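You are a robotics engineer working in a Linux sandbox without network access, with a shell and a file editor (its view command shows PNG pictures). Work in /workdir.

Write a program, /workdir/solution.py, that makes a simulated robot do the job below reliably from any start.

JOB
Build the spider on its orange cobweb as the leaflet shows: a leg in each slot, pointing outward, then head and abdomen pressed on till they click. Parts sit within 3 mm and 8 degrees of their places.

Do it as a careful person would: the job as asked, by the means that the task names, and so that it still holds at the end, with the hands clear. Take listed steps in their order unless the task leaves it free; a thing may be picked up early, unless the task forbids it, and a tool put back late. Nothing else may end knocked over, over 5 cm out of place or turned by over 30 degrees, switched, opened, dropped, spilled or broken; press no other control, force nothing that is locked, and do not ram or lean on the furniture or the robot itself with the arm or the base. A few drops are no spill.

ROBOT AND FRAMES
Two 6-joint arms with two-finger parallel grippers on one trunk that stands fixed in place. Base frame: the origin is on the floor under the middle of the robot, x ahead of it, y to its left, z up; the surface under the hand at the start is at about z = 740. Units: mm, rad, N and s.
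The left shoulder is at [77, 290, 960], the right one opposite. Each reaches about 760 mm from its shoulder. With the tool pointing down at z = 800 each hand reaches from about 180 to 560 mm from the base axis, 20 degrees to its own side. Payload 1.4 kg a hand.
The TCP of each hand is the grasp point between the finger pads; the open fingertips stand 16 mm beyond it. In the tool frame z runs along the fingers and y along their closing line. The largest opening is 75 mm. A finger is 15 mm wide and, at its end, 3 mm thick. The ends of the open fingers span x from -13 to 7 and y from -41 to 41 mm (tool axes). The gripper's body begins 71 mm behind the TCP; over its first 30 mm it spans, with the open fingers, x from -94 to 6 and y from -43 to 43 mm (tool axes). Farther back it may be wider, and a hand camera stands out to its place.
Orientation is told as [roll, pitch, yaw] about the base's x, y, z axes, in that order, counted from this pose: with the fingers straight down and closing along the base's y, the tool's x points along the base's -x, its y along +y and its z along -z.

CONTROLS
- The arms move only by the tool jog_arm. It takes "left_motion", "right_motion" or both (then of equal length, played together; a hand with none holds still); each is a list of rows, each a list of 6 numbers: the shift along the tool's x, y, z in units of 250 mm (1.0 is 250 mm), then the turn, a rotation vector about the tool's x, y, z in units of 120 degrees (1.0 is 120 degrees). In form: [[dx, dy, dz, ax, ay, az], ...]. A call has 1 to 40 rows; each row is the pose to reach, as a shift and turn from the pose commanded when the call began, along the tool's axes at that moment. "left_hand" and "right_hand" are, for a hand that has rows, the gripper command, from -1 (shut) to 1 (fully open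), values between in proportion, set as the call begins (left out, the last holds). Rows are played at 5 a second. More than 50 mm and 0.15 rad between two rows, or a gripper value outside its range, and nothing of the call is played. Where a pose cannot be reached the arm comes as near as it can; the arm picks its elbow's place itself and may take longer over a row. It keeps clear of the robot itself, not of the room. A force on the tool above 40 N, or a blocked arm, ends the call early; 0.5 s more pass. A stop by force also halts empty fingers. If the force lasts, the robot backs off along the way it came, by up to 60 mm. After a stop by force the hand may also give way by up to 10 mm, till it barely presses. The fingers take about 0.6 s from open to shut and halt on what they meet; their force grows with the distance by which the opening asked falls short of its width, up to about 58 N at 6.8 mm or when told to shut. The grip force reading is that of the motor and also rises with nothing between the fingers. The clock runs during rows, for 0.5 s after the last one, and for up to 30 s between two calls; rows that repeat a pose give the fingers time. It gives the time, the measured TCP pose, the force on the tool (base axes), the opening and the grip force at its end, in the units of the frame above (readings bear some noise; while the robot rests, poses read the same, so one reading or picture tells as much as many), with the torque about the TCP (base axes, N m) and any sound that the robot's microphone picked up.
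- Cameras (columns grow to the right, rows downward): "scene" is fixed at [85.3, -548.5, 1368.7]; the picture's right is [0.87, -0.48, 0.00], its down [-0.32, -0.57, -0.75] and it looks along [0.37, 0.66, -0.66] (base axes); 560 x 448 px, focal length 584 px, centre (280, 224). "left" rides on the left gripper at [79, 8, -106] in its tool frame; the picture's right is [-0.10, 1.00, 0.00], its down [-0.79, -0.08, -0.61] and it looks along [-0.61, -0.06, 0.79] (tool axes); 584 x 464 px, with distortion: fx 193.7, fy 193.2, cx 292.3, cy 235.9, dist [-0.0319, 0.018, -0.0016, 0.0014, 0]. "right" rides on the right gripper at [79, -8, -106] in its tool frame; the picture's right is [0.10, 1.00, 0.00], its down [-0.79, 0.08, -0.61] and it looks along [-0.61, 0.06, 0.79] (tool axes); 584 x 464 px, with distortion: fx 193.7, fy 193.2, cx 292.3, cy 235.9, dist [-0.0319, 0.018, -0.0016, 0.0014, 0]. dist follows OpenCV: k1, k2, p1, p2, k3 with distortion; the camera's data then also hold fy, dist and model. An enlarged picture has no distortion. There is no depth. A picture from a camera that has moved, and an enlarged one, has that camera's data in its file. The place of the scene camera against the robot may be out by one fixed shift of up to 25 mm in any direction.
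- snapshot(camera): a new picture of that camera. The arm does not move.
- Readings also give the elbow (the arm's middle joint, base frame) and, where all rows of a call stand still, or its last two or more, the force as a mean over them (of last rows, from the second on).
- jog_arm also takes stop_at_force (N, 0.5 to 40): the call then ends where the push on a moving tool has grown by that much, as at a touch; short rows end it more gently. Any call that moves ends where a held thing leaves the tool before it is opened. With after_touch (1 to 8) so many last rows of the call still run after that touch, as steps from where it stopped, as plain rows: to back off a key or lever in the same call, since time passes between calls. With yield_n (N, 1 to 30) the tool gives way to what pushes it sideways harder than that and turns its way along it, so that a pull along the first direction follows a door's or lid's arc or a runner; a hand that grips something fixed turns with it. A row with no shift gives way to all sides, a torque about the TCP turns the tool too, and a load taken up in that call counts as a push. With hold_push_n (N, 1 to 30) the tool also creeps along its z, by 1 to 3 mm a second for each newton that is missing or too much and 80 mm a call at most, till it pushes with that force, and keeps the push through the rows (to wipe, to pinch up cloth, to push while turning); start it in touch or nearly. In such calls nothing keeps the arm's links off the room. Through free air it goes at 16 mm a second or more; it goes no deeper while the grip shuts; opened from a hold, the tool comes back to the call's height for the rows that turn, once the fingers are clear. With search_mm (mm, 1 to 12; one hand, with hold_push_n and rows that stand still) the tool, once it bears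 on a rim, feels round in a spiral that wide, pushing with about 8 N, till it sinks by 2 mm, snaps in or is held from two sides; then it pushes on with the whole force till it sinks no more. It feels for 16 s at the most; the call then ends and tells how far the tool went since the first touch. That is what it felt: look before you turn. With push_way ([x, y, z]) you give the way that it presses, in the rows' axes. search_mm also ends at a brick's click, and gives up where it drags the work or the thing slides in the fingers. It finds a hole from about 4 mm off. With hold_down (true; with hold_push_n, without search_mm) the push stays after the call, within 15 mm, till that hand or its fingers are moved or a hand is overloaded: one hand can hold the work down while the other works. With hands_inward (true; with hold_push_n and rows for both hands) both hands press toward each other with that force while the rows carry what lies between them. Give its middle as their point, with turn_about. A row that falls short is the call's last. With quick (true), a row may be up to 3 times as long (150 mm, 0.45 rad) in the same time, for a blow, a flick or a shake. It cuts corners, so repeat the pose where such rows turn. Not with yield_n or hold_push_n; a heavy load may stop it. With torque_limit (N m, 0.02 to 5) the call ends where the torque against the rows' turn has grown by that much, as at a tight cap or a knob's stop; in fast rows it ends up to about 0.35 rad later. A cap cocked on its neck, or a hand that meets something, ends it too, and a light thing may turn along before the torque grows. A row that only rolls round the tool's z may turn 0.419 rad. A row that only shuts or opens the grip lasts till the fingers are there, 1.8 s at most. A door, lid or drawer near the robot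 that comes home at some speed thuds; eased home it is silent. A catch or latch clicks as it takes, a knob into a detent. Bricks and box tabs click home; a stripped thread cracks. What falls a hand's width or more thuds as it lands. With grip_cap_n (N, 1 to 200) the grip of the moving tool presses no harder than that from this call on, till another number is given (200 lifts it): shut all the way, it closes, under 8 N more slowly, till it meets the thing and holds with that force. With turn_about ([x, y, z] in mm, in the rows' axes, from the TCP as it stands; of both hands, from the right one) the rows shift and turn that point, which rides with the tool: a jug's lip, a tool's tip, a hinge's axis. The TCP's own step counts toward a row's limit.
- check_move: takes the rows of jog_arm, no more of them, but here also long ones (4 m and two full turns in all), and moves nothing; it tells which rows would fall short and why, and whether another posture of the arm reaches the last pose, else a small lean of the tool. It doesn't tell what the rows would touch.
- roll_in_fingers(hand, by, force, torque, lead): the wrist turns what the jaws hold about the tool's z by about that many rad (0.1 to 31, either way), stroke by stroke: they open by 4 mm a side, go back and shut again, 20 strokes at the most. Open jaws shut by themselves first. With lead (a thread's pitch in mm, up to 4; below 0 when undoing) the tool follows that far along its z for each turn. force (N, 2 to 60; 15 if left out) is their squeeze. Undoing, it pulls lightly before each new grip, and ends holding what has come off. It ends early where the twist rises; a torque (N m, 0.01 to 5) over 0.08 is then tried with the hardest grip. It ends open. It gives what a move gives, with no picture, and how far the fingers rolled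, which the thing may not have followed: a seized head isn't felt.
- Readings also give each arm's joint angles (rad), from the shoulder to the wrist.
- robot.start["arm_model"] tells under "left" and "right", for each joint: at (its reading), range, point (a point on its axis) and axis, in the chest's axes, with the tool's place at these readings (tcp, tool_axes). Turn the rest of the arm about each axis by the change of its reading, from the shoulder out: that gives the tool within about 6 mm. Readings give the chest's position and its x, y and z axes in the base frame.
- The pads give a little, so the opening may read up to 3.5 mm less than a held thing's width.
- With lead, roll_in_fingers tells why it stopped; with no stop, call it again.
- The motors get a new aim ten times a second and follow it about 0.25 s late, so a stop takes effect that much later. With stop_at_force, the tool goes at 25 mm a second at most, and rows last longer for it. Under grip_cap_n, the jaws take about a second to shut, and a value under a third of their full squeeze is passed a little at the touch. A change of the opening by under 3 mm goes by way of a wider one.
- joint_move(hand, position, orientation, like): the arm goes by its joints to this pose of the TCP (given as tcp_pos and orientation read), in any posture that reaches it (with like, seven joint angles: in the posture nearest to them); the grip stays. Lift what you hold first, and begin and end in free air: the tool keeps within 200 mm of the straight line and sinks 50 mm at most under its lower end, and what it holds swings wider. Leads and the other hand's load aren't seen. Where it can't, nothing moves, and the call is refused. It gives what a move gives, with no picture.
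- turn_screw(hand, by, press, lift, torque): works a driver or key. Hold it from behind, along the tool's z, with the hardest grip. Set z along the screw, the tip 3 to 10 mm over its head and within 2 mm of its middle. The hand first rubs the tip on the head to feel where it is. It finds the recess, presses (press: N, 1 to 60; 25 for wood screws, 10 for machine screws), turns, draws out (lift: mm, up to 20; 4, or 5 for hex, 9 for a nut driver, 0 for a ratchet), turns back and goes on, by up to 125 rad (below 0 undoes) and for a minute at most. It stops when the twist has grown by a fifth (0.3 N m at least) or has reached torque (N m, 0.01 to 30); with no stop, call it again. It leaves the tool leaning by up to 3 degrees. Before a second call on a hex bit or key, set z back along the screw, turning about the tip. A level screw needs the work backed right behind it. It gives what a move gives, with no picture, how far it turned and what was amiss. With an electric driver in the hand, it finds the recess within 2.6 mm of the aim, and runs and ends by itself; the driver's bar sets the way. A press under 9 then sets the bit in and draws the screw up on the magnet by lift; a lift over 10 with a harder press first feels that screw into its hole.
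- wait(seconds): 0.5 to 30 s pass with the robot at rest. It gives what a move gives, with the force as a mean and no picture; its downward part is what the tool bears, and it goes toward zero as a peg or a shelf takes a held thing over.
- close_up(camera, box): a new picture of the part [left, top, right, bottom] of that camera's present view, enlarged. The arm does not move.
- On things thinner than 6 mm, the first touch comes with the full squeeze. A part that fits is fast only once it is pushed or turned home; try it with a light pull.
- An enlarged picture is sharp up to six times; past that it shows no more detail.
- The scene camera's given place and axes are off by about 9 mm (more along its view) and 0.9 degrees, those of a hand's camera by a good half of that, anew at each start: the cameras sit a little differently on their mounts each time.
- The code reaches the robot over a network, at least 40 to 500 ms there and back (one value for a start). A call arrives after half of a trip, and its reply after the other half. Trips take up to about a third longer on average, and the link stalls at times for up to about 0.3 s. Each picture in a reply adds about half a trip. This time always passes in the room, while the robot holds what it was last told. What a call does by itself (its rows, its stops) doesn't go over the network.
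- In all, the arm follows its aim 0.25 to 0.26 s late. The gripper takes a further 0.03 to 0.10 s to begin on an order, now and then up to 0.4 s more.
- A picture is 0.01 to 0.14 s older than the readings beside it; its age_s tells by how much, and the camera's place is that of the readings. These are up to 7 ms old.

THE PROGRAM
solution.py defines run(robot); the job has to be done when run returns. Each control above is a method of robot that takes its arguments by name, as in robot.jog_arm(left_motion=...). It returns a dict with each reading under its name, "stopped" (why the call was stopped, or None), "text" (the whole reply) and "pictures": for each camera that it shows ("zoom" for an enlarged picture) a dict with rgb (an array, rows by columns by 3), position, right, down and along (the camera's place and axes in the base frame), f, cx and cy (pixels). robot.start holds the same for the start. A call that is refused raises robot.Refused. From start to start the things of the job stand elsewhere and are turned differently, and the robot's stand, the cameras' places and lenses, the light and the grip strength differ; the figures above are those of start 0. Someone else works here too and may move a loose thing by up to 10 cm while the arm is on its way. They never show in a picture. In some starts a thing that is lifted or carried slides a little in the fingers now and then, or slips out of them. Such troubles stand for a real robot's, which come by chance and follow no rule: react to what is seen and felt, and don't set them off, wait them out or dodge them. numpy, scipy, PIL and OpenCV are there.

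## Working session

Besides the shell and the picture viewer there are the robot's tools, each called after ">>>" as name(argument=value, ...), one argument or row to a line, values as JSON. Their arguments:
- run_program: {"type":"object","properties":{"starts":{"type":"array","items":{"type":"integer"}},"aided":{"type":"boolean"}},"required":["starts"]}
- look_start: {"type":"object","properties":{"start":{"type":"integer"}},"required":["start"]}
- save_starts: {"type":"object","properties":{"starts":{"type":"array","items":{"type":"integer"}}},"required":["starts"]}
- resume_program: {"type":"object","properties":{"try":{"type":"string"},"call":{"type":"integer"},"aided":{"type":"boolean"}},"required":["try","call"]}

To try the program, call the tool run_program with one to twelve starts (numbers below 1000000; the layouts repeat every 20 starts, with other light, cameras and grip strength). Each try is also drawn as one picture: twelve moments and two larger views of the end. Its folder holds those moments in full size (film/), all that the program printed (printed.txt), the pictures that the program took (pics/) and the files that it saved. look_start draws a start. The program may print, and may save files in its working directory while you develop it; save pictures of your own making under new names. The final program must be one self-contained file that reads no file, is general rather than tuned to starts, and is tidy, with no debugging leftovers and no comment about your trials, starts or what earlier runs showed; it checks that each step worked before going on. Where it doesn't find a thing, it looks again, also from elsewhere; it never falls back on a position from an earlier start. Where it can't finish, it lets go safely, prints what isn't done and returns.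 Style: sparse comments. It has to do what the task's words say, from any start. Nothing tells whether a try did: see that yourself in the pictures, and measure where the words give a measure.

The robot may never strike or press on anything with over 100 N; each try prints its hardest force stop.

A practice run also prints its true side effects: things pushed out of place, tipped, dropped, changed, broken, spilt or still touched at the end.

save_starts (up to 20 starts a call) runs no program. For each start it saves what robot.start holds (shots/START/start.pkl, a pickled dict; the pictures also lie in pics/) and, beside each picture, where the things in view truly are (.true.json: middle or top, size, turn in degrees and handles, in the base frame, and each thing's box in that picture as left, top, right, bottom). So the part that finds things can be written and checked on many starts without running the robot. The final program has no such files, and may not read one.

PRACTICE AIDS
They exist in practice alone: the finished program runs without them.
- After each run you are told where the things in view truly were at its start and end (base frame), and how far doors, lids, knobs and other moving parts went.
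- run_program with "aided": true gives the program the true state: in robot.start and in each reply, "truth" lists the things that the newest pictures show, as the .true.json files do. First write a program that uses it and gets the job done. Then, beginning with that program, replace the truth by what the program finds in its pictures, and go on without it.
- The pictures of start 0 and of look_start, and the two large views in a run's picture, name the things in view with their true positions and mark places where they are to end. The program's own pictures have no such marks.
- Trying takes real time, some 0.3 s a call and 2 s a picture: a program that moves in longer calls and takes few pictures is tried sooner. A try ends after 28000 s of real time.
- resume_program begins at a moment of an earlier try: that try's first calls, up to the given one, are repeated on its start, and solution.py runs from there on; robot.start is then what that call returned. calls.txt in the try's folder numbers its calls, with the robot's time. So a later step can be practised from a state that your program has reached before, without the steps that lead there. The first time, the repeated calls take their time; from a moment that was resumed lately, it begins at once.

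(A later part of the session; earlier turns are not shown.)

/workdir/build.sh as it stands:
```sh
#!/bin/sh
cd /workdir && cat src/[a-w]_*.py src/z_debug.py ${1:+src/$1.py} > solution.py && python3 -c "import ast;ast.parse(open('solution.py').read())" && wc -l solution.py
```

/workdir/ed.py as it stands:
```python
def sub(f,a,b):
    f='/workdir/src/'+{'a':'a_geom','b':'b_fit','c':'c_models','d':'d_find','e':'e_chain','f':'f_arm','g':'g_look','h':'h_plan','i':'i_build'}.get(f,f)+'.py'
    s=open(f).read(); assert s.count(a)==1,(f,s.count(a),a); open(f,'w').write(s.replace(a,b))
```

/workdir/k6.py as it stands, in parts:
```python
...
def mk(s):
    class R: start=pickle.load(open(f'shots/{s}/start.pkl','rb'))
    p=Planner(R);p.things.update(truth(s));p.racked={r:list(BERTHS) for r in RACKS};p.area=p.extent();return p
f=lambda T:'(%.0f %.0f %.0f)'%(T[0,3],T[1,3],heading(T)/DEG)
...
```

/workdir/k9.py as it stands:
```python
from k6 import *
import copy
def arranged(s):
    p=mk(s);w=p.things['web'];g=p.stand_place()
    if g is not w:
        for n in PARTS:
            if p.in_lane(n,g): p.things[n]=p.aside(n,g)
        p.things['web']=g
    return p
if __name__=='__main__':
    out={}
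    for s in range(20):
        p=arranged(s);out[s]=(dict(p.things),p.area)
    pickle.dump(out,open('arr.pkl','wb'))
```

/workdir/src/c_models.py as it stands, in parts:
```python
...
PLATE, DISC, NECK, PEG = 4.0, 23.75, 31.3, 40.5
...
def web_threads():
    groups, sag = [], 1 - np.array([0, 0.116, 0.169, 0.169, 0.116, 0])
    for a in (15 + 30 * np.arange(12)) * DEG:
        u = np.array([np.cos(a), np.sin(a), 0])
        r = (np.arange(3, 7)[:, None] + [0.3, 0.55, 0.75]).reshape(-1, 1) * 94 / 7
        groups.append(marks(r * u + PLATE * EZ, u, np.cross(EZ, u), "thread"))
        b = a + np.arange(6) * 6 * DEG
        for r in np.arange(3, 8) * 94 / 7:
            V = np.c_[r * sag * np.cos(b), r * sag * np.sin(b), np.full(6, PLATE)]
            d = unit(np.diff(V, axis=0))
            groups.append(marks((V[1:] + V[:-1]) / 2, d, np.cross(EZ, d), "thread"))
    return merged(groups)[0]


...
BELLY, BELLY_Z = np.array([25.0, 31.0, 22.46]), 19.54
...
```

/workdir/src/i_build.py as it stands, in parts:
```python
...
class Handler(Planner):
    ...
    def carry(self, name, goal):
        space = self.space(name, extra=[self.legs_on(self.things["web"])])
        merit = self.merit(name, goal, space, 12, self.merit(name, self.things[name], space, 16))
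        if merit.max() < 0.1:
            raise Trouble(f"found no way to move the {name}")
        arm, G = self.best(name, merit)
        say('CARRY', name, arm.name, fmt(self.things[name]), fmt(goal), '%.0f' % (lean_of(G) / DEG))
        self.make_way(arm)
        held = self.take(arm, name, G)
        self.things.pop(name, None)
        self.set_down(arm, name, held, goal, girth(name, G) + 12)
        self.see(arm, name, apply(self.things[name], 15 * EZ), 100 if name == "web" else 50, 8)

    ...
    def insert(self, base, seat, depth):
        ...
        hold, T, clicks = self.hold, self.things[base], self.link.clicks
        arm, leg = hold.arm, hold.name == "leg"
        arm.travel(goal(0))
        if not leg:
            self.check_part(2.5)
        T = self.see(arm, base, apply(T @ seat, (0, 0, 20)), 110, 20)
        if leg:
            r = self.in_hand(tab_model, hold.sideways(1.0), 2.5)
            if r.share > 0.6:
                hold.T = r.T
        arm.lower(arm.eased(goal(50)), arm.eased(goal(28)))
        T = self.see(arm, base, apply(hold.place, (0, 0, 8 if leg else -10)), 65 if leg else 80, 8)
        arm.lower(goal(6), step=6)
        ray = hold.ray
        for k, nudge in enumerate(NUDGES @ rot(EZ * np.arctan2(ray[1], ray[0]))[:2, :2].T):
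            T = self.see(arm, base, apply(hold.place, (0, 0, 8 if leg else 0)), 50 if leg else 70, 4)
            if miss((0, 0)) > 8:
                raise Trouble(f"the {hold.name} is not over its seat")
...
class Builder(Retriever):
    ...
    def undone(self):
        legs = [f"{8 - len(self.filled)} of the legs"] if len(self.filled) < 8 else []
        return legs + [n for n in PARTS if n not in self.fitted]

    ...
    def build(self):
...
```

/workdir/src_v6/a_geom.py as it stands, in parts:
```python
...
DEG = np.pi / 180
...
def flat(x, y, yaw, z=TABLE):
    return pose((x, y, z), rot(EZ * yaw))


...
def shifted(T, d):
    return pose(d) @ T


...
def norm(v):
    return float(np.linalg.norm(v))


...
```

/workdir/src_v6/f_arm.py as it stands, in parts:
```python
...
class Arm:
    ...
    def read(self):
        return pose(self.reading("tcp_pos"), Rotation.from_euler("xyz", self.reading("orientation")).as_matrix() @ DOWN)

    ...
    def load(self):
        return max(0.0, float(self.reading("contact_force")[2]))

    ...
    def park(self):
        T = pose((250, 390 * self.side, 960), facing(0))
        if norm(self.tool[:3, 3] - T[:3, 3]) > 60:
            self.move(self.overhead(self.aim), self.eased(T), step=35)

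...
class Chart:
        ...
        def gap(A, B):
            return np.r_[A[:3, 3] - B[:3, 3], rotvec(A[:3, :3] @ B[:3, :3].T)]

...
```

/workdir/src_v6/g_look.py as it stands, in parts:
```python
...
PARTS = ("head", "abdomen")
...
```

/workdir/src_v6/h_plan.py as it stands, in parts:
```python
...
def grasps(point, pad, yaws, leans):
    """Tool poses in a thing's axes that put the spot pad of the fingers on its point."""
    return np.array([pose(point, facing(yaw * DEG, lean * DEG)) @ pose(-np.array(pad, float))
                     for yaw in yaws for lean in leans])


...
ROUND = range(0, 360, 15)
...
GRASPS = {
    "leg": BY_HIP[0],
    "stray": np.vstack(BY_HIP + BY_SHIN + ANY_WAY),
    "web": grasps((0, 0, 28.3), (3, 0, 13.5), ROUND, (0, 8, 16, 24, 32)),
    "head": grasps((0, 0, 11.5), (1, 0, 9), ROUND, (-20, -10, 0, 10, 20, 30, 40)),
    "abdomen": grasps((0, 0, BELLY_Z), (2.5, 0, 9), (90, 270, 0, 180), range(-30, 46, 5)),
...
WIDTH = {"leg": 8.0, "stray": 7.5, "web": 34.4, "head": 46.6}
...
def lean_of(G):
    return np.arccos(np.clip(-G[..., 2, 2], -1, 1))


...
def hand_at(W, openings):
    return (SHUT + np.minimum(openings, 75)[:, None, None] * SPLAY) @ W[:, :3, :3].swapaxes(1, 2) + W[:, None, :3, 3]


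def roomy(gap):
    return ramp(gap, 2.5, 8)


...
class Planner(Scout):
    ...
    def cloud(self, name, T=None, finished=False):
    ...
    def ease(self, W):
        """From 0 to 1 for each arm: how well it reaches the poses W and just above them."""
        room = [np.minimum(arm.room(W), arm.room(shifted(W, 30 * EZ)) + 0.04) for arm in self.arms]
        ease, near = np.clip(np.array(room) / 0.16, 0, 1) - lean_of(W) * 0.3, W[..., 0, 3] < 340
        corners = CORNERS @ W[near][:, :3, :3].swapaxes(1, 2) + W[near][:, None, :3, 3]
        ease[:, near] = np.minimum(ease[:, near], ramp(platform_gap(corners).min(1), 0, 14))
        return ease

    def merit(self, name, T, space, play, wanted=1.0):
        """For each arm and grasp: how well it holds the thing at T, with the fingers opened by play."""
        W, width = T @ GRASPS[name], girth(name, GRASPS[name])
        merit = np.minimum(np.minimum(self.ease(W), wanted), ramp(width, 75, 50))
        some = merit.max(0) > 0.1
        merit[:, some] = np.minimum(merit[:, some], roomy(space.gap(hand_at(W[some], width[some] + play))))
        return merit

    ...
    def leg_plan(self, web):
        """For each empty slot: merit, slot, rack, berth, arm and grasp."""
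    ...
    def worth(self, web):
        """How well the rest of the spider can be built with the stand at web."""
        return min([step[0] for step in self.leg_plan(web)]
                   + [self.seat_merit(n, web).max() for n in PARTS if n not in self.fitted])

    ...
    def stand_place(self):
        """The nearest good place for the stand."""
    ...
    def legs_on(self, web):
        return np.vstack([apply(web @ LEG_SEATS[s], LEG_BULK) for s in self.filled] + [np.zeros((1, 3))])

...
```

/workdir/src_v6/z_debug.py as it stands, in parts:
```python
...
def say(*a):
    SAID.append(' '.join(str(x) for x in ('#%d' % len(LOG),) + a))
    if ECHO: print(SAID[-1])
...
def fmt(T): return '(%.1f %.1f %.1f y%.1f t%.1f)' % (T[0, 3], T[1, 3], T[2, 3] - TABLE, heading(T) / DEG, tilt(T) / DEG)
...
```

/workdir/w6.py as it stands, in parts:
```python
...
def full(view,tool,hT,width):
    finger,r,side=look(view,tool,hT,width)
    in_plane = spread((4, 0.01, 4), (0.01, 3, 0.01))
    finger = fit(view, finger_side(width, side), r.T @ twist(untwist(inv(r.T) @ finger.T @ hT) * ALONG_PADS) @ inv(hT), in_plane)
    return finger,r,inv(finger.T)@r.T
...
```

View /workdir/m1.png

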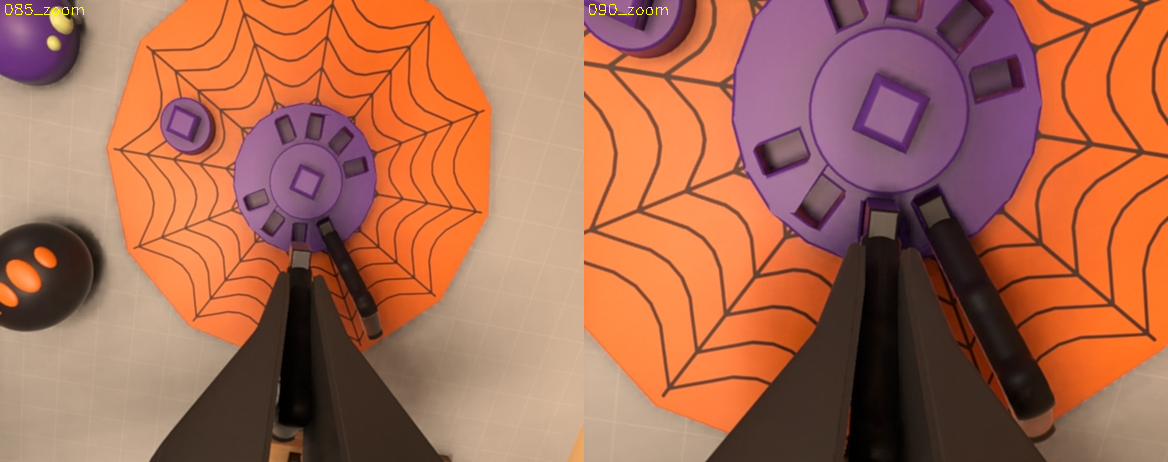

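```bash
cd /workdir; python3 - <<'EOF'
from ed import sub
sub('i','''            if r.share > 0.6:
                hold.T = r.T''','''            if r.share > 0.6 + 0.1 * min(norm((r.T - hold.T)[:3, 3]), 2.5):
                hold.T = r.T''')
EOF
cat > w34.py <<'EOF'
import glob,re,sys,pickle,collections
import numpy as np
S=collections.defaultdict(list)
for run in sorted(sum((glob.glob('runs/%s_*'%a) for a in sys.argv[1:]),[])):
    r=run[5:8]+'/'+run[14:]
    for l in open(run+'/said.txt'):
        w=l.split()
        if len(w)<3 or w[0][0]!='#': continue
        if w[1] in('web','rack0','rack1','head','abdomen','CHECK'): S[w[1][:4]].append((float(w[2]),r+w[0]))
        if w[1]=='inspect': S['inspect'].append((float(w[3]),r+w[0]))
        if w[1]=='leg': S['shows'].append((round(float(w[4]),2),r+w[0]))
        if w[1].startswith('web('): S['acquaint'].append((-int(w[0][1:]),r))
        if w[1]=='LEG': S['legmerit'].append((float(w[5]),r+w[0]))
        if w[1]=='PART': S['partmerit'].append((float(w[4]),r+w[0]))
    st,log=pickle.load(open(run+'/log.pkl','rb'))
    F=[(max(np.linalg.norm(o[h+'_contact_force']) for h in('left','right') if h+'_contact_force' in o),k) for k,(c,a,o) in enumerate(log) if c=='jog_arm' and not isinstance(o,str) and 'hold_push_n' not in a]
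    S['freeforce'].append((-round(max(F)[0]),r+'#%d'%(max(F)[1]+1)))
for k,v in S.items():
    v.sort();print(k,len(v),'med',v[len(v)//2][0],*['%s %s,'%x for x in v[:7]])
EOF
python3 w34.py 029 032 033 035
```

```text
rack 684 med 0.84 0.51 035/99#183, 0.56 035/99#65, 0.59 033/71#183, 0.6 033/74#144, 0.6 035/83#129, 0.62 032/34#158, 0.62 033/69#173,
web 1786 med 0.92 0.2 029/59#225, 0.44 029/68#113, 0.49 032/30#167, 0.52 032/30#74, 0.54 032/30#66, 0.56 032/30#64, 0.6 033/75#64,
acquaint 37 med -25 -63 033/80, -44 029/62, -33 029/61, -32 033/72, -31 029/60, -27 035/97, -25 029/59,
legmerit 304 med 0.97 0.58 033/71#56, 0.65 033/73#137, 0.65 033/73#98, 0.67 032/30#74, 0.67 035/93#96, 0.7 035/93#135, 0.71 032/30#177,
shows 608 med 1.0 0.75 032/30#74, 0.84 029/67#59, 0.9 029/67#176, 0.9 035/97#194, 0.91 033/70#55, 0.91 033/75#182, 0.94 029/67#39,
inspect 304 med 0.67 0.44 035/82#192, 0.48 029/63#213, 0.49 033/77#197, 0.49 035/90#221, 0.5 033/70#205, 0.5 033/75#225, 0.5 033/79#212,
head 74 med 0.78 0.0 029/67#205, 0.0 033/71#225, 0.07 032/30#209, 0.53 033/70#209, 0.63 035/93#221, 0.63 035/95#230, 0.64 033/72#216,
partmerit 85 med 0.9 0.36 029/62#226, 0.36 035/90#244, 0.41 029/67#231, 0.41 035/99#203, 0.43 029/59#202, 0.43 033/75#225, 0.43 033/79#212,
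CHEC 73 med 0.74 0.6 032/34#241, 0.61 033/71#265, 0.61 035/82#228, 0.61 035/95#263, 0.62 029/67#231, 0.62 033/72#236, 0.63 033/77#234,
abdo 82 med 0.78 0.0 033/80#271, 0.02 033/70#241, 0.03 032/30#242, 0.03 033/76#229, 0.04 029/68#28, 0.51 029/59#250, 0.54 029/60#249,
freeforce 38 med -12 -14 029/62#250, -13 029/63#169, -13 032/30#94, -13 033/77#259, -13 035/100#178, -13 035/87#15, -12 029/58#240,
```

```bash
cd /workdir; python3 - <<'EOF'
from ed import sub
sub('h','''    "web": grasps((0, 0, 28.3), (3, 0, 13.5), ROUND, (0, 8, 16, 24, 32)),
''','''    "web": np.vstack([grasps((0, 0, 28.3), (3, 0, 13.5), ROUND, (0, 8, 16, 24, 32)),
                      grasps((0, 0, NECK + 11.5), (1, 0, 9), ROUND, (0, 10, 20, 30))]),
''')
sub('h','''WIDTH = {"leg": 8.0, "stray": 7.5, "web": 34.4, "head": 46.6}''','''WIDTH = {"leg": 8.0, "stray": 7.5, "neck": 34.4, "head": 46.6}''')
sub('h','''def girth(name, G):
    """How wide the thing is between the pads."""
    if name == "abdomen":
        return 2 * np.linalg.norm(BELLY * G[..., :3, 1], axis=-1)
''','''def by_head(G):
    """The stand is held by its neck, or by the head once that is on."""
    return G[..., 2, 3] > NECK + 14


def girth(name, G):
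    """How wide the thing is between the pads."""
    if name == "abdomen":
        return 2 * np.linalg.norm(BELLY * G[..., :3, 1], axis=-1)
    if name == "web":
        return np.where(by_head(G), WIDTH["head"], WIDTH["neck"])
''')
sub('h','''        some = merit.max(0) > 0.1
        merit[:, some] = np.minimum(merit[:, some], roomy(space''','''        if name == "web":
            merit *= by_head(GRASPS[name]) == ("head" in self.fitted)
        some = merit.max(0) > 0.1
        merit[:, some] = np.minimum(merit[:, some], roomy(space''')
sub('h','''        if score > 0.5 or self.fitted:''','''        if score > 0.5:''')
EOF
cat > k11.py <<'EOF'
from k9 import *
print(np.unique(GRASPS['web'][:,2,3].round(1)),NECK+14)
A=pickle.load(open('arr.pkl','rb'))
rng=np.random.default_rng(2);n=0;bad=0;need=0
for s in range(0,20):
    for nl in (4,8,9):
      for rep in range(3):
        p=mk(s);p.things.update(A[s][0]);p.area=A[s][1]
        for k in range(min(nl,8)):
            _,slot,rack,y,arm,G=min(p.leg_plan(p.things['web']),key=lambda t:t[1]);p.filled.append(slot);p.racked[rack].remove(y)
        if nl==9: del p.things['head'];p.fitted.append('head')
        T0=p.things['web'];sp=p.space('web')
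        for _ in range(200):
            a=rng.uniform(0,6.283);d=rng.uniform(40,100);T=shifted(T0,[d*np.cos(a),d*np.sin(a),0])
            if T[0,3]>p.area[0,0]+75 and T[0,3]<p.area[1,0]-50 and sp.tree.query(p.cloud('web',T))[0].min()>6: break
        else: continue
        p.things['web']=T;w=p.worth(T);n+=1
        if w<0.25:
            need+=1;g=p.stand_place();o=[s,nl,f(T0),f(T),'%.2f'%w,'->',f(g),'%.2f'%p.worth(g)]
            space=p.space('web',*PARTS,extra=[p.legs_on(T)])
            m=p.merit('web',g,space,12,p.merit('web',T,space,16)).max()
            if m<0.3 or p.worth(g)<0.3: bad+=1;print(*o,'carry %.2f'%m,flush=True)
print(n,need,bad)
EOF
timeout 570 python3 k11.py
```

```text
[41.3 41.8 41.9 42.1 51.1 51.6 51.8] 45.3
1 4 (449 -23 -85) (504 -33 -85) 0.00 -> (454 -13 -100) 0.87 carry 0.08
4 4 (449 -12 -101) (476 -42 -101) 0.00 -> (446 -12 -101) 0.85 carry 0.10
4 8 (449 -12 -101) (524 -21 -101) 0.00 -> (484 -31 -131) 0.90 carry -0.00
5 4 (353 60 72) (392 103 72) 0.00 -> (352 63 72) 0.81 carry 0.10
5 4 (353 60 72) (392 87 72) 0.14 -> (342 67 72) 0.81 carry 0.08
6 4 (442 -10 -87) (508 -12 -87) 0.00 -> (448 -2 -87) 0.82 carry 0.08
6 8 (442 -10 -87) (534 -8 -87) 0.00 -> (534 -8 -87) 0.00 carry 0.15
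6 8 (442 -10 -87) (511 -4 -87) 0.00 -> (481 -34 -117) 0.84 carry 0.01
8 4 (410 30 1) (452 61 1) 0.00 -> (432 41 -29) 0.92 carry 0.10
9 8 (450 -6 -86) (505 -9 -86) 0.00 -> (465 -19 -101) 0.82 carry 0.17
9 8 (450 -6 -86) (489 4 -86) 0.04 -> (459 -16 -101) 0.90 carry 0.08
11 4 (420 39 -77) (498 34 -77) -0.00 -> (448 24 -62) 0.81 carry 0.23
13 4 (451 -4 -97) (462 -46 -97) -0.00 -> (442 -6 -97) 0.90 carry 0.10
13 4 (451 -4 -97) (506 -22 -97) -0.00 -> (446 -2 -97) 0.90 carry 0.08
13 4 (451 -4 -97) (501 -46 -97) -0.00 -> (451 -6 -97) 0.80 carry 0.08
13 8 (451 -4 -97) (501 -24 -97) 0.13 -> (471 -34 -97) 0.90 carry 0.25
13 8 (451 -4 -97) (524 -33 -97) 0.00 -> (484 -33 -127) 0.87 carry -0.00
13 8 (451 -4 -97) (520 -37 -97) 0.00 -> (480 -37 -112) 0.82 carry 0.17
14 4 (441 20 -89) (533 47 -89) -0.00 -> (483 47 -59) 0.75 carry 0.08
14 8 (441 20 -89) (532 61 -89) 0.00 -> (492 51 -59) 0.81 carry 0.17
15 4 (446 -7 -87) (488 -13 -87) 0.06 -> (448 -3 -87) 0.88 carry 0.23
15 8 (446 -7 -87) (519 -26 -87) 0.00 -> (469 -36 -87) 0.90 carry 0.17
16 4 (436 16 70) (489 30 70) 0.00 -> (439 20 70) 0.81 carry 0.08
16 4 (436 16 70) (491 14 70) 0.00 -> (441 14 70) 0.90 carry 0.08
19 4 (433 24 -78) (495 5 -78) 0.00 -> (475 25 -63) 0.82 carry 0.08
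179 41 25
```

```bash
cd /workdir; cat > k12.py <<'EOF'
from k9 import *
import k6
p=mk(4);T=flat(500,-20,-95*DEG);p.things['web']=T;p.things.pop('head');p.things.pop('abdomen')
for filled in([0,1,2,3],list(range(8))):
  p.filled=filled
  space=p.space('web',extra=[p.legs_on(T)])
  for label,G,w,play in(('neck',grasps((0,0,28.3),(3,0,13.5),ROUND,(0,8,16,24,32)),34.4,16),('neck-',grasps((0,0,28.3),(3,0,13.5),ROUND,(-24,-16,-8)),34.4,16),
     ('neck8',grasps((0,0,28.3),(3,0,13.5),ROUND,(0,8,16,24,32)),34.4,9),
     ('peg',grasps((0,0,36),(3,0,12.5),(0,90,180,270),(-16,-8,0,8,16,24,32)),12.4,16),('head',grasps((0,0,NECK+11.5),(1,0,9),ROUND,(-20,-10,0,10,20,30)),46.6,16)):
    W=T@G;gap=space.gap(hand_at(W,np.full(len(G),w+play)));e=p.ease(W).max(0);m=np.minimum(roomy(gap),e)
    k=np.argmax(m);print(len(filled),label,'best %.2f'%m[k],'gap %.1f'%gap[k],'ease %.2f'%e[k],'lean %.0f'%(lean_of(G[k])/DEG),'n>0.35',(m>0.35).sum(),'maxgap %.1f'%gap.max())
    if label=='peg': print(gap.reshape(4,-1).round(1));print(e.reshape(4,-1).round(2))
EOF
python3 k12.py
```

```text
4 neck best 0.87 gap 8.0 ease 0.87 lean 24 n>0.35 7 maxgap 9.9
4 neck- best 0.38 gap 4.6 ease 0.87 lean 24 n>0.35 3 maxgap 9.3
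4 neck8 best 0.87 gap 7.3 ease 0.87 lean 24 n>0.35 9 maxgap 9.3
4 peg best 0.92 gap 10.5 ease 0.92 lean 16 n>0.35 8 maxgap 12.7
[[11.9 11.8 11.8 11.9 12.1 12.5 12.7]
 [ 5.7  7.8  7.9  7.6  7.5  7.5  7.7]
 [ 1.3  2.2  9.4  9.8 10.5 11.3 12.3]
 [ 5.1  7.3  7.7  7.3  7.1  7.   7.1]]
[[-0.08 -0.04 -0.   -0.04 -0.08  0.56  0.83]
 [-0.08 -0.04 -0.   -0.04  0.92  0.87  0.83]
 [ 0.51  0.36  0.15 -0.04  0.92  0.87  0.83]
 [-0.08 -0.04 -0.   -0.04 -0.08 -0.13 -0.17]]
4 head best 0.90 gap 12.5 ease 0.90 lean 20 n>0.35 12 maxgap 14.4
8 neck best 0.87 gap 8.0 ease 0.87 lean 24 n>0.35 3 maxgap 8.0
8 neck- best 0.00 gap 1.3 ease 0.87 lean 24 n>0.35 0 maxgap 1.3
8 neck8 best 0.87 gap 7.3 ease 0.87 lean 24 n>0.35 4 maxgap 7.3
8 peg best 0.92 gap 10.5 ease 0.92 lean 16 n>0.35 8 maxgap 12.3
[[ 1.3  3.   9.4  9.8 10.5 11.3 12.3]
 [ 5.7  7.8  7.9  7.6  7.5  7.5  7.7]
 [ 1.3  2.2  9.4  9.8 10.5 11.3 12.3]
 [ 5.1  7.3  7.7  7.3  7.1  7.   7.1]]
[[-0.08 -0.04 -0.   -0.04 -0.08  0.56  0.83]
 [-0.08 -0.04 -0.   -0.04  0.92  0.87  0.83]
 [ 0.51  0.36  0.15 -0.04  0.92  0.87  0.83]
 [-0.08 -0.04 -0.   -0.04 -0.08 -0.13 -0.17]]
8 head best 0.90 gap 12.5 ease 0.90 lean 20 n>0.35 8 maxgap 12.5
```

```bash
cd /workdir; python3 - <<'EOF'
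from ed import sub
sub('i','''        space = self.space(name, extra=[self.legs_on(self.things["web"])])
        merit = self.merit(name, goal, space, 12, self.merit(name, self.things[name], space, 16))
''','''        take = self.merit(name, self.things[name], self.space(name, extra=[self.legs_on(self.things["web"])]), 16)
        merit = self.merit(name, goal, self.space(name), 12, take)
''')
s=open('k11.py').read()
s=s.replace("m=p.merit('web',g,space,12,","m=p.merit('web',g,p.space('web',*PARTS),12,").replace("if m<0.3 or p.worth(g)<0.3","if m<0.5 or p.worth(g)<0.3 or nl==9").replace("range(0,20)","range(int(sys.argv[1]),20,2)").replace("range(3)","range(6)")
open('k11.py','w').write(s)
EOF
(timeout 570 python3 k11.py 0 > o1.txt &); timeout 570 python3 k11.py 1; sleep 20; cat o1.txt
```

```text
[41.3 41.8 41.9 42.1 51.1 51.6 51.8] 45.3
1 9 (449 -23 -85) (488 4 -85) 0.13 -> (458 -16 -85) 0.83 carry 0.90
1 9 (449 -23 -85) (507 -14 -85) 0.00 -> (467 -24 -100) 0.89 carry 0.84
1 9 (449 -23 -85) (515 -25 -85) 0.00 -> (465 -35 -85) 0.90 carry 0.84
3 4 (449 -10 89) (541 -8 89) -0.00 -> (511 -28 89) 0.49 carry 0.33
3 4 (449 -10 89) (534 -7 89) -0.00 -> (504 -17 89) 0.49 carry 0.50
7 4 (455 -4 91) (551 -9 91) -0.00 -> (491 1 61) 0.37 carry 0.33
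7 4 (455 -4 91) (541 -5 91) -0.00 -> (491 -5 61) 0.33 carry 0.33
9 9 (450 -6 -86) (529 -32 -86) 0.00 -> (479 -32 -116) 0.80 carry 0.84
13 9 (451 -4 -97) (513 -34 -97) 0.00 -> (473 -34 -97) 0.82 carry 0.90
15 9 (446 -7 -87) (510 -18 -87) 0.00 -> (470 -28 -102) 0.90 carry 0.84
179 52 10
[41.3 41.8 41.9 42.1 51.1 51.6 51.8] 45.3
4 9 (449 -12 -101) (530 -47 -101) 0.00 -> (480 -37 -116) 0.90 carry 0.90
4 9 (449 -12 -101) (545 -11 -101) 0.00 -> (485 -31 -131) 0.82 carry 0.84
4 9 (449 -12 -101) (528 -26 -101) 0.00 -> (488 -36 -131) 0.80 carry 0.84
6 9 (442 -10 -87) (494 -15 -87) 0.14 -> (464 -25 -87) 0.82 carry 0.90
6 9 (442 -10 -87) (487 -6 -87) 0.18 -> (457 -16 -87) 0.87 carry 0.90
14 9 (441 20 -89) (523 32 -89) 0.00 -> (483 52 -74) 0.90 carry 0.84
14 9 (441 20 -89) (530 8 -89) 0.00 -> (490 48 -59) 0.81 carry 0.84
14 9 (441 20 -89) (521 27 -89) 0.00 -> (481 47 -74) 0.90 carry 0.84
180 34 8
```

```bash
cd /workdir; cat > src/x12.py <<'EOF'

@guarded
def run(robot):
    b = Builder(robot)
    rng = np.random.default_rng(int(abs(robot.start["left_tcp_pos"][0]) * 10))
    todo = [int(rng.choice([2, 4, 6, 8])), 9]
    step = b.step

    def wrapped():
        if todo and not b.hold and len(b.filled) + len(b.fitted) == todo[0] and "web" in b.things:
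            todo.pop(0)
            old = b.things["web"]
            space = b.space("web")
            for _ in range(300):
                T = shifted(old, (rng.uniform(45, 85), rng.uniform(-35, 35), 0))
                take = b.merit("web", old, b.space("web", extra=[b.legs_on(old)]), 16)
                if T[0, 3] < 545 and space.tree.query(b.cloud("web", T))[0].min() > 12 and b.merit("web", T, space, 12, take).max() > 0.3:
                    say("INJECT", fmt(old), fmt(T))
                    b.carry("web", T)
                    b.things["web"] = old
                    for arm in b.arms:
                        arm.park()
                    break
        step()

    b.step = wrapped
    b.build()
    print(b.undone())
EOF
./build.sh x12
```

```text
2155 solution.py
```

>>> run_program(
  starts=[4,7,9,14,15,3],
)

```text
start 4: the program ran to its end; ended at 847 s after 356 calls; force stops 0; side effects: none; picture: runs/036_start4/film.png
truly, at the start (base frame, mm): cobweb stand middle [519.0, -22.0, 760.0], turned -86.0 degrees; spider leg middle [438.0, 154.0, 772.0], turned 90.0 degrees; spider leg middle [480.0, 154.0, 772.0], turned 90.0 degrees; spider leg middle [522.0, 154.0, 772.0], turned 90.0 degrees; spider leg middle [564.0, 154.0, 772.0], turned 90.0 degrees; spider leg middle [438.0, -190.0, 772.0], turned -90.0 degrees; spider leg middle [480.0, -190.0, 772.0], turned -90.0 degrees; spider leg middle [522.0, -190.0, 772.0], turned -90.0 degrees; spider leg middle [564.0, -190.0, 772.0], turned -90.0 degrees; spider head middle [373.0, 24.0, 753.0], turned -95.0 degrees; spider abdomen middle [352.0, -88.0, 761.0], turned -47.0 degrees; pelvis middle [366.0, -458.0, 753.0], turned -80.0 degrees; ribcage middle [371.0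, -358.0, 765.0], turned -98.0 degrees; grinning skull middle [452.0, -428.0, 773.0], turned -105.0 degrees; backbone middle [451.0, -338.0, 758.0], turned -70.0 degrees; graveyard plinth middle [501.0, -593.0, 771.0], turned -90.0 degrees
truly, at the end (base frame, mm): cobweb stand middle [536.0, -7.0, 760.0], turned -103.0 degrees; spider leg middle [583.0, 22.0, 776.0], turned 32.0 degrees; spider leg middle [488.0, -32.0, 776.0], turned -153.0 degrees; spider leg middle [509.0, -54.0, 776.0], turned -120.0 degrees; spider leg middle [561.0, 42.0, 776.0], turned 63.0 degrees; spider leg middle [504.0, 36.0, 776.0], turned 127.0 degrees; spider leg middle [532.0, 48.0, 776.0], turned 95.0 degrees; spider leg middle [538.0, -62.0, 776.0], turned -88.0 degrees; spider leg middle [567.0, -53.0, 776.0], turned -56.0 degrees; spider head middle [536.0, -7.0, 785.0], turned -102.0 degrees; spider abdomen middle [631.0, -5.0, 765.0], turned -117.0 degrees; ribcage middle [371.0, -358.0, 765.0], turned -98.0 degrees; pelvis middle [366.0, -458.0, 753.0], turned -80.0 degrees; grinning skull middle [452.0, -428.0, 773.0], turned -105.0 degrees; backbone middle [451.0, -338.0, 758.0], turned -70.0 degrees; leg bone middle [564.0, -369.0, 767.0], turned 180.0 degrees
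Setback: the web is not where it was
Setback: the web is not where it was
Setback: the right arm fell short: out of reach
Setback: found no free place for the abdomen
Setback: found no free place for the abdomen
Setback: found no free place for the abdomen
Setback: found no free place for the abdomen
Setback: found no free place for the abdomen
Setback: found no free place for the abdomen
Setback: found no free place for the abdomen
Setback: found no free place for the abdomen
Setback: found no free place for the abdomen
Setback: found no free place for the abdomen
Setback: found no free place for the abdomen
Setback: found no free place for the abdomen
Setback: found no free place for the abdomen
Setback: found no free place for the abdomen
Setback: found no free place for the abdomen
Setback: found no free place for the abdomen
Setback: found no free place for the abdomen
Setback: found no free place for the abdomen
Setback: found no free place for the abdomen
['abdomen']
calls 356 pics 108 cpu 124

start 7: the program ran to its end; ended at 731 s after 351 calls; force stops 0; side effects: none; picture: runs/036_start7/film.png
truly, at the start (base frame, mm): cobweb stand middle [525.0, -34.0, 760.0], turned 91.0 degrees; spider leg middle [438.0, 154.0, 772.0], turned 90.0 degrees; spider leg middle [480.0, 154.0, 772.0], turned 90.0 degrees; spider leg middle [522.0, 154.0, 772.0], turned 90.0 degrees; spider leg middle [564.0, 154.0, 772.0], turned 90.0 degrees; spider leg middle [438.0, -190.0, 772.0], turned -90.0 degrees; spider leg middle [480.0, -190.0, 772.0], turned -90.0 degrees; spider leg middle [522.0, -190.0, 772.0], turned -90.0 degrees; spider leg middle [564.0, -190.0, 772.0], turned -90.0 degrees; spider head middle [315.0, 35.0, 753.0],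 turned 124.0 degrees; spider abdomen middle [329.0, -79.0, 761.0], turned -38.0 degrees; ribcage middle [371.0, -358.0, 765.0], turned -98.0 degrees; backbone middle [451.0, -338.0, 758.0], turned -70.0 degrees; grinning skull middle [452.0, -428.0, 773.0], turned -105.0 degrees; leg bone middle [564.0, -331.0, 767.0], turned 180.0 degrees; pelvis middle [366.0, -458.0, 753.0], turned -80.0 degrees
truly, at the end (base frame, mm): cobweb stand middle [516.0, -5.0, 760.0], turned 76.0 degrees; spider leg middle [544.0, 42.0, 776.0], turned 59.0 degrees; spider leg middle [491.0, -54.0, 776.0], turned -117.0 degrees; spider leg middle [565.0, 20.0, 776.0], turned 27.0 degrees; spider leg middle [468.0, -33.0, 776.0], turned -150.0 degrees; spider leg middle [548.0, -49.0, 776.0], turned -54.0 degrees; spider leg middle [487.0, 41.0, 776.0], turned 122.0 degrees; spider leg middle [515.0, 50.0, 776.0], turned 91.0 degrees; spider leg middle [520.0, -60.0, 776.0], turned -85.0 degrees; spider head middle [516.0, -5.0, 785.0], turned 76.0 degrees; spider abdomen middle [451.0, 11.0, 777.0], turned 77.0 degrees; ribcage middle [371.0, -358.0, 765.0], turned -98.0 degrees; pelvis middle [366.0, -458.0, 753.0], turned -80.0 degrees; grinning skull middle [452.0, -428.0, 773.0], turned -105.0 degrees; backbone middle [451.0, -338.0, 758.0], turned -70.0 degrees; leg bone middle [564.0, -369.0, 767.0], turned 180.0 degrees
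Setback: the web is not where it was
Setback: the web is not where it was
[]
calls 351 pics 113 cpu 62

start 9: the program ran to its end; ended at 743 s after 313 calls; force stops 0; side effects: sp belly on the floor; picture: runs/036_start9/film.png
truly, at the start (base frame, mm): cobweb stand middle [490.0, -26.0, 760.0], turned -86.0 degrees; spider leg middle [438.0, 154.0, 772.0], turned 90.0 degrees; spider leg middle [480.0, 154.0, 772.0], turned 90.0 degrees; spider leg middle [522.0, 154.0, 772.0], turned 90.0 degrees; spider leg middle [564.0, 154.0, 772.0], turned 90.0 degrees; spider leg middle [438.0, -190.0, 772.0], turned -90.0 degrees; spider leg middle [480.0, -190.0, 772.0], turned -90.0 degrees; spider leg middle [522.0, -190.0, 772.0], turned -90.0 degrees; spider leg middle [564.0, -190.0, 772.0], turned -90.0 degrees; spider head middle [332.0, 80.0, 753.0], turned -114.0 degrees; spider abdomen middle [320.0, -13.0, 761.0], turned -134.0 degrees; pelvis middle [366.0, -458.0, 753.0], turned -80.0 degrees; grinning skull middle [452.0, -428.0, 773.0], turned -105.0 degrees; ribcage middle [371.0, -358.0, 765.0], turned -98.0 degrees; graveyard plinth middle [501.0, -593.0, 771.0], turned -90.0 degrees; backbone middle [451.0, -338.0, 758.0], turned -70.0 degrees
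truly, at the end (base frame, mm): cobweb stand middle [511.0, -38.0, 760.0], turned -101.0 degrees; spider leg middle [463.0, -64.0, 776.0], turned -151.0 degrees; spider leg middle [557.0, -8.0, 776.0], turned 33.0 degrees; spider leg middle [485.0, -86.0, 776.0], turned -118.0 degrees; spider leg middle [534.0, 11.0, 776.0], turned 65.0 degrees; spider leg middle [477.0, 5.0, 776.0], turned 129.0 degrees; spider leg middle [505.0, 16.0, 776.0], turned 97.0 degrees; spider leg middle [543.0, -83.0, 776.0], turned -55.0 degrees; spider leg middle [514.0, -93.0, 776.0], turned -87.0 degrees; spider head middle [511.0, -38.0, 785.0], turned -101.0 degrees; ribcage middle [371.0, -358.0, 765.0], turned -98.0 degrees; pelvis middle [366.0, -458.0, 753.0], turned -80.0 degrees; grinning skull middle [452.0, -428.0, 773.0], turned -105.0 degrees; backbone middle [451.0, -338.0, 758.0], turned -70.0 degrees; leg bone middle [564.0, -369.0, 767.0], turned 180.0 degrees; leg bone middle [564.0, -331.0, 767.0], turned 180.0 degrees
Setback: the web is not where it was
Setback: the web is not where it was
Setback: the web is not where it was
Setback: found no free place for the abdomen
Setback: found no free place for the abdomen
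Setback: found no free place for the abdomen
Setback: found no free place for the abdomen
Setback: found no free place for the abdomen
Setback: found no free place for the abdomen
Setback: found no free place for the abdomen
Setback: found no free place for the abdomen
Setback: found no free place for the abdomen
Setback: found no free place for the abdomen
Setback: found no free place for the abdomen
Setback: found no free place for the abdomen
Setback: found no free place for the abdomen
Setback: found no free place for the abdomen
Setback: found no free place for the abdomen
Setback: found no free place for the abdomen
Setback: found no free place for the abdomen
Setback: found no free place for the abdomen
Setback: found no free place for the abdomen
['abdomen']
calls 313 pics 102 cpu 106

start 14: the program ran to its end; ended at 795 s after 368 calls; force stops 0; side effects: none; picture: runs/036_start14/film.png
truly, at the start (base frame, mm): cobweb stand middle [501.0, 50.0, 760.0], turned -89.0 degrees; spider leg middle [438.0, 204.0, 772.0], turned 90.0 degrees; spider leg middle [480.0, 204.0, 772.0], turned 90.0 degrees; spider leg middle [522.0, 204.0, 772.0], turned 90.0 degrees; spider leg middle [564.0, 204.0, 772.0], turned 90.0 degrees; spider leg middle [438.0, -140.0, 772.0], turned -90.0 degrees; spider leg middle [480.0, -140.0, 772.0], turned -90.0 degrees; spider leg middle [522.0, -140.0, 772.0], turned -90.0 degrees; spider leg middle [564.0, -140.0, 772.0], turned -90.0 degrees; spider head middle [363.0, 136.0, 753.0], turned -90.0 degrees; spider abdomen middle [319.0, -60.0, 761.0], turned -101.0 degrees; pelvis middle [366.0, -408.0, 753.0], turned -80.0 degrees; ribcage middle [371.0, -308.0, 765.0], turned -98.0 degrees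; grinning skull middle [452.0, -378.0, 773.0], turned -105.0 degrees; backbone middle [451.0, -288.0, 758.0], turned -70.0 degrees; graveyard plinth middle [501.0, -543.0, 771.0], turned -90.0 degrees
truly, at the end (base frame, mm): cobweb stand middle [543.0, 10.0, 760.0], turned -90.0 degrees; spider leg middle [526.0, -42.0, 776.0], turned -108.0 degrees; spider leg middle [501.0, -25.0, 776.0], turned -140.0 degrees; spider leg middle [582.0, 48.0, 776.0], turned 44.0 degrees; spider leg middle [556.0, 63.0, 776.0], turned 76.0 degrees; spider leg middle [556.0, -43.0, 776.0], turned -76.0 degrees; spider leg middle [582.0, -28.0, 776.0], turned -44.0 degrees; spider leg middle [526.0, 62.0, 776.0], turned 108.0 degrees; spider leg middle [501.0, 45.0, 776.0], turned 140.0 degrees; spider head middle [543.0, 10.0, 785.0], turned -91.0 degrees; spider abdomen middle [633.0, -13.0, 765.0], turned -63.0 degrees; pelvis middle [366.0, -408.0, 753.0], turned -80.0 degrees; ribcage middle [371.0, -308.0, 765.0], turned -98.0 degrees; grinning skull middle [452.0, -378.0, 773.0], turned -105.0 degrees; backbone middle [451.0, -288.0, 758.0], turned -70.0 degrees; graveyard plinth middle [501.0, -543.0, 771.0], turned -90.0 degrees
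Setback: the web is not where it was
Setback: the web is not where it was
Setback: the left arm fell short: out of reach
Setback: found no free place for the abdomen
Setback: found no free place for the abdomen
Setback: found no free place for the abdomen
Setback: found no free place for the abdomen
Setback: found no free place for the abdomen
Setback: found no free place for the abdomen
Setback: found no free place for the abdomen
Setback: found no free place for the abdomen
Setback: found no free place for the abdomen
Setback: found no free place for the abdomen
Setback: found no free place for the abdomen
Setback: found no free place for the abdomen
Setback: found no free place for the abdomen
Setback: found no free place for the abdomen
Setback: found no free place for the abdomen
Setback: found no free place for the abdomen
Setback: found no free place for the abdomen
Setback: found no free place for the abdomen
Setback: found no free place for the abdomen
['abdomen']
calls 368 pics 110 cpu 113

start 15: the program ran to its end; ended at 731 s after 349 calls; force stops 0; side effects: none; picture: runs/036_start15/film.png
truly, at the start (base frame, mm): cobweb stand middle [476.0, -7.0, 760.0], turned -87.0 degrees; spider leg middle [438.0, 154.0, 772.0], turned 90.0 degrees; spider leg middle [480.0, 154.0, 772.0], turned 90.0 degrees; spider leg middle [522.0, 154.0, 772.0], turned 90.0 degrees; spider leg middle [564.0, 154.0, 772.0], turned 90.0 degrees; spider leg middle [438.0, -190.0, 772.0], turned -90.0 degrees; spider leg middle [480.0, -190.0, 772.0], turned -90.0 degrees; spider leg middle [522.0, -190.0, 772.0], turned -90.0 degrees; spider leg middle [564.0, -190.0, 772.0], turned -90.0 degrees; spider head middle [291.0, 86.0, 753.0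], turned 9.0 degrees; spider abdomen middle [318.0, -40.0, 761.0], turned 169.0 degrees; pelvis middle [366.0, -458.0, 753.0], turned -80.0 degrees; ribcage middle [371.0, -358.0, 765.0], turned -98.0 degrees; grinning skull middle [452.0, -428.0, 773.0], turned -105.0 degrees; backbone middle [451.0, -338.0, 758.0], turned -70.0 degrees; graveyard plinth middle [501.0, -593.0, 771.0], turned -90.0 degrees
truly, at the end (base frame, mm): cobweb stand middle [525.0, -38.0, 760.0], turned -102.0 degrees; spider leg middle [549.0, 12.0, 776.0], turned 64.0 degrees; spider leg middle [477.0, -64.0, 776.0], turned -151.0 degrees; spider leg middle [498.0, -85.0, 776.0], turned -119.0 degrees; spider leg middle [572.0, -8.0, 776.0], turned 33.0 degrees; spider leg middle [491.0, 5.0, 776.0], turned 128.0 degrees; spider leg middle [519.0, 17.0, 776.0], turned 96.0 degrees; spider leg middle [556.0, -83.0, 776.0], turned -56.0 degrees; spider leg middle [528.0, -92.0, 776.0], turned -88.0 degrees; spider head middle [525.0, -38.0, 785.0], turned -102.0 degrees; spider abdomen middle [646.0, -83.0, 761.0], turned -50.0 degrees; ribcage middle [371.0, -358.0, 765.0], turned -98.0 degrees; pelvis middle [366.0, -458.0, 753.0], turned -80.0 degrees; grinning skull middle [452.0, -428.0, 773.0], turned -105.0 degrees; backbone middle [451.0, -338.0, 758.0], turned -70.0 degrees; leg bone middle [564.0, -369.0, 767.0], turned 180.0 degrees
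Setback: the web is not where it was
Setback: the head is not where it was
Setback: the web is not where it was
Setback: the right arm fell short: out of reach
Setback: found no free place for the abdomen
Setback: found no free place for the abdomen
Setback: found no free place for the abdomen
Setback: found no free place for the abdomen
Setback: found no free place for the abdomen
Setback: found no free place for the abdomen
Setback: found no free place for the abdomen
Setback: found no free place for the abdomen
Setback: found no free place for the abdomen
Setback: found no free place for the abdomen
Setback: found no free place for the abdomen
Setback: found no free place for the abdomen
Setback: found no free place for the abdomen
Setback: found no free place for the abdomen
Setback: found no free place for the abdomen
Setback: found no free place for the abdomen
Setback: found no free place for the abdomen
Setback: found no free place for the abdomen
['abdomen']
calls 349 pics 107 cpu 128

start 3: the program ran to its end; ended at 818 s after 367 calls; force stops 0; side effects: none; picture: runs/036_start3/film.png
truly, at the start (base frame, mm): cobweb stand middle [519.0, -20.0, 760.0], turned 89.0 degrees; spider leg middle [388.0, 154.0, 772.0], turned 90.0 degrees; spider leg middle [430.0, 154.0, 772.0], turned 90.0 degrees; spider leg middle [472.0, 154.0, 772.0], turned 90.0 degrees; spider leg middle [514.0, 154.0, 772.0], turned 90.0 degrees; spider leg middle [388.0, -190.0, 772.0], turned -90.0 degrees; spider leg middle [430.0, -190.0, 772.0], turned -90.0 degrees; spider leg middle [472.0, -190.0, 772.0], turned -90.0 degrees; spider leg middle [514.0, -190.0, 772.0], turned -90.0 degrees; spider head middle [306.0, 127.0, 753.0], turned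 -130.0 degrees; spider abdomen middle [312.0, -52.0, 761.0], turned -46.0 degrees; ribcage middle [321.0, -358.0, 765.0], turned -98.0 degrees; backbone middle [401.0, -338.0, 758.0], turned -70.0 degrees; leg bone middle [514.0, -331.0, 767.0], turned 180.0 degrees; grinning skull middle [402.0, -428.0, 773.0], turned -105.0 degrees; leg bone middle [514.0, -369.0, 767.0], turned 180.0 degrees
truly, at the end (base frame, mm): cobweb stand middle [543.0, -38.0, 760.0], turned 61.0 degrees; spider leg middle [596.0, -28.0, 776.0], turned 11.0 degrees; spider leg middle [557.0, 15.0, 776.0], turned 75.0 degrees; spider leg middle [490.0, -53.0, 776.0], turned -165.0 degrees; spider leg middle [506.0, -79.0, 776.0], turned -133.0 degrees; spider leg middle [533.0, -92.0, 776.0], turned -101.0 degrees; spider leg middle [527.0, 14.0, 776.0], turned 107.0 degrees; spider leg middle [562.0, -90.0, 776.0], turned -70.0 degrees; spider leg middle [583.0, -1.0, 776.0], turned 43.0 degrees; spider head middle [543.0, -38.0, 785.0], turned 63.0 degrees; spider abdomen middle [484.0, -6.0, 777.0], turned 61.0 degrees; ribcage middle [321.0, -358.0, 765.0], turned -98.0 degrees; pelvis middle [316.0, -458.0, 753.0], turned -80.0 degrees; grinning skull middle [402.0, -428.0, 773.0], turned -105.0 degrees; backbone middle [401.0, -338.0, 758.0], turned -70.0 degrees; leg bone middle [514.0, -369.0, 767.0], turned 180.0 degrees
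Setback: the web is not where it was
Setback: the abdomen is not where it was
Setback: the web is not where it was
[]
calls 367 pics 119 cpu 57
```

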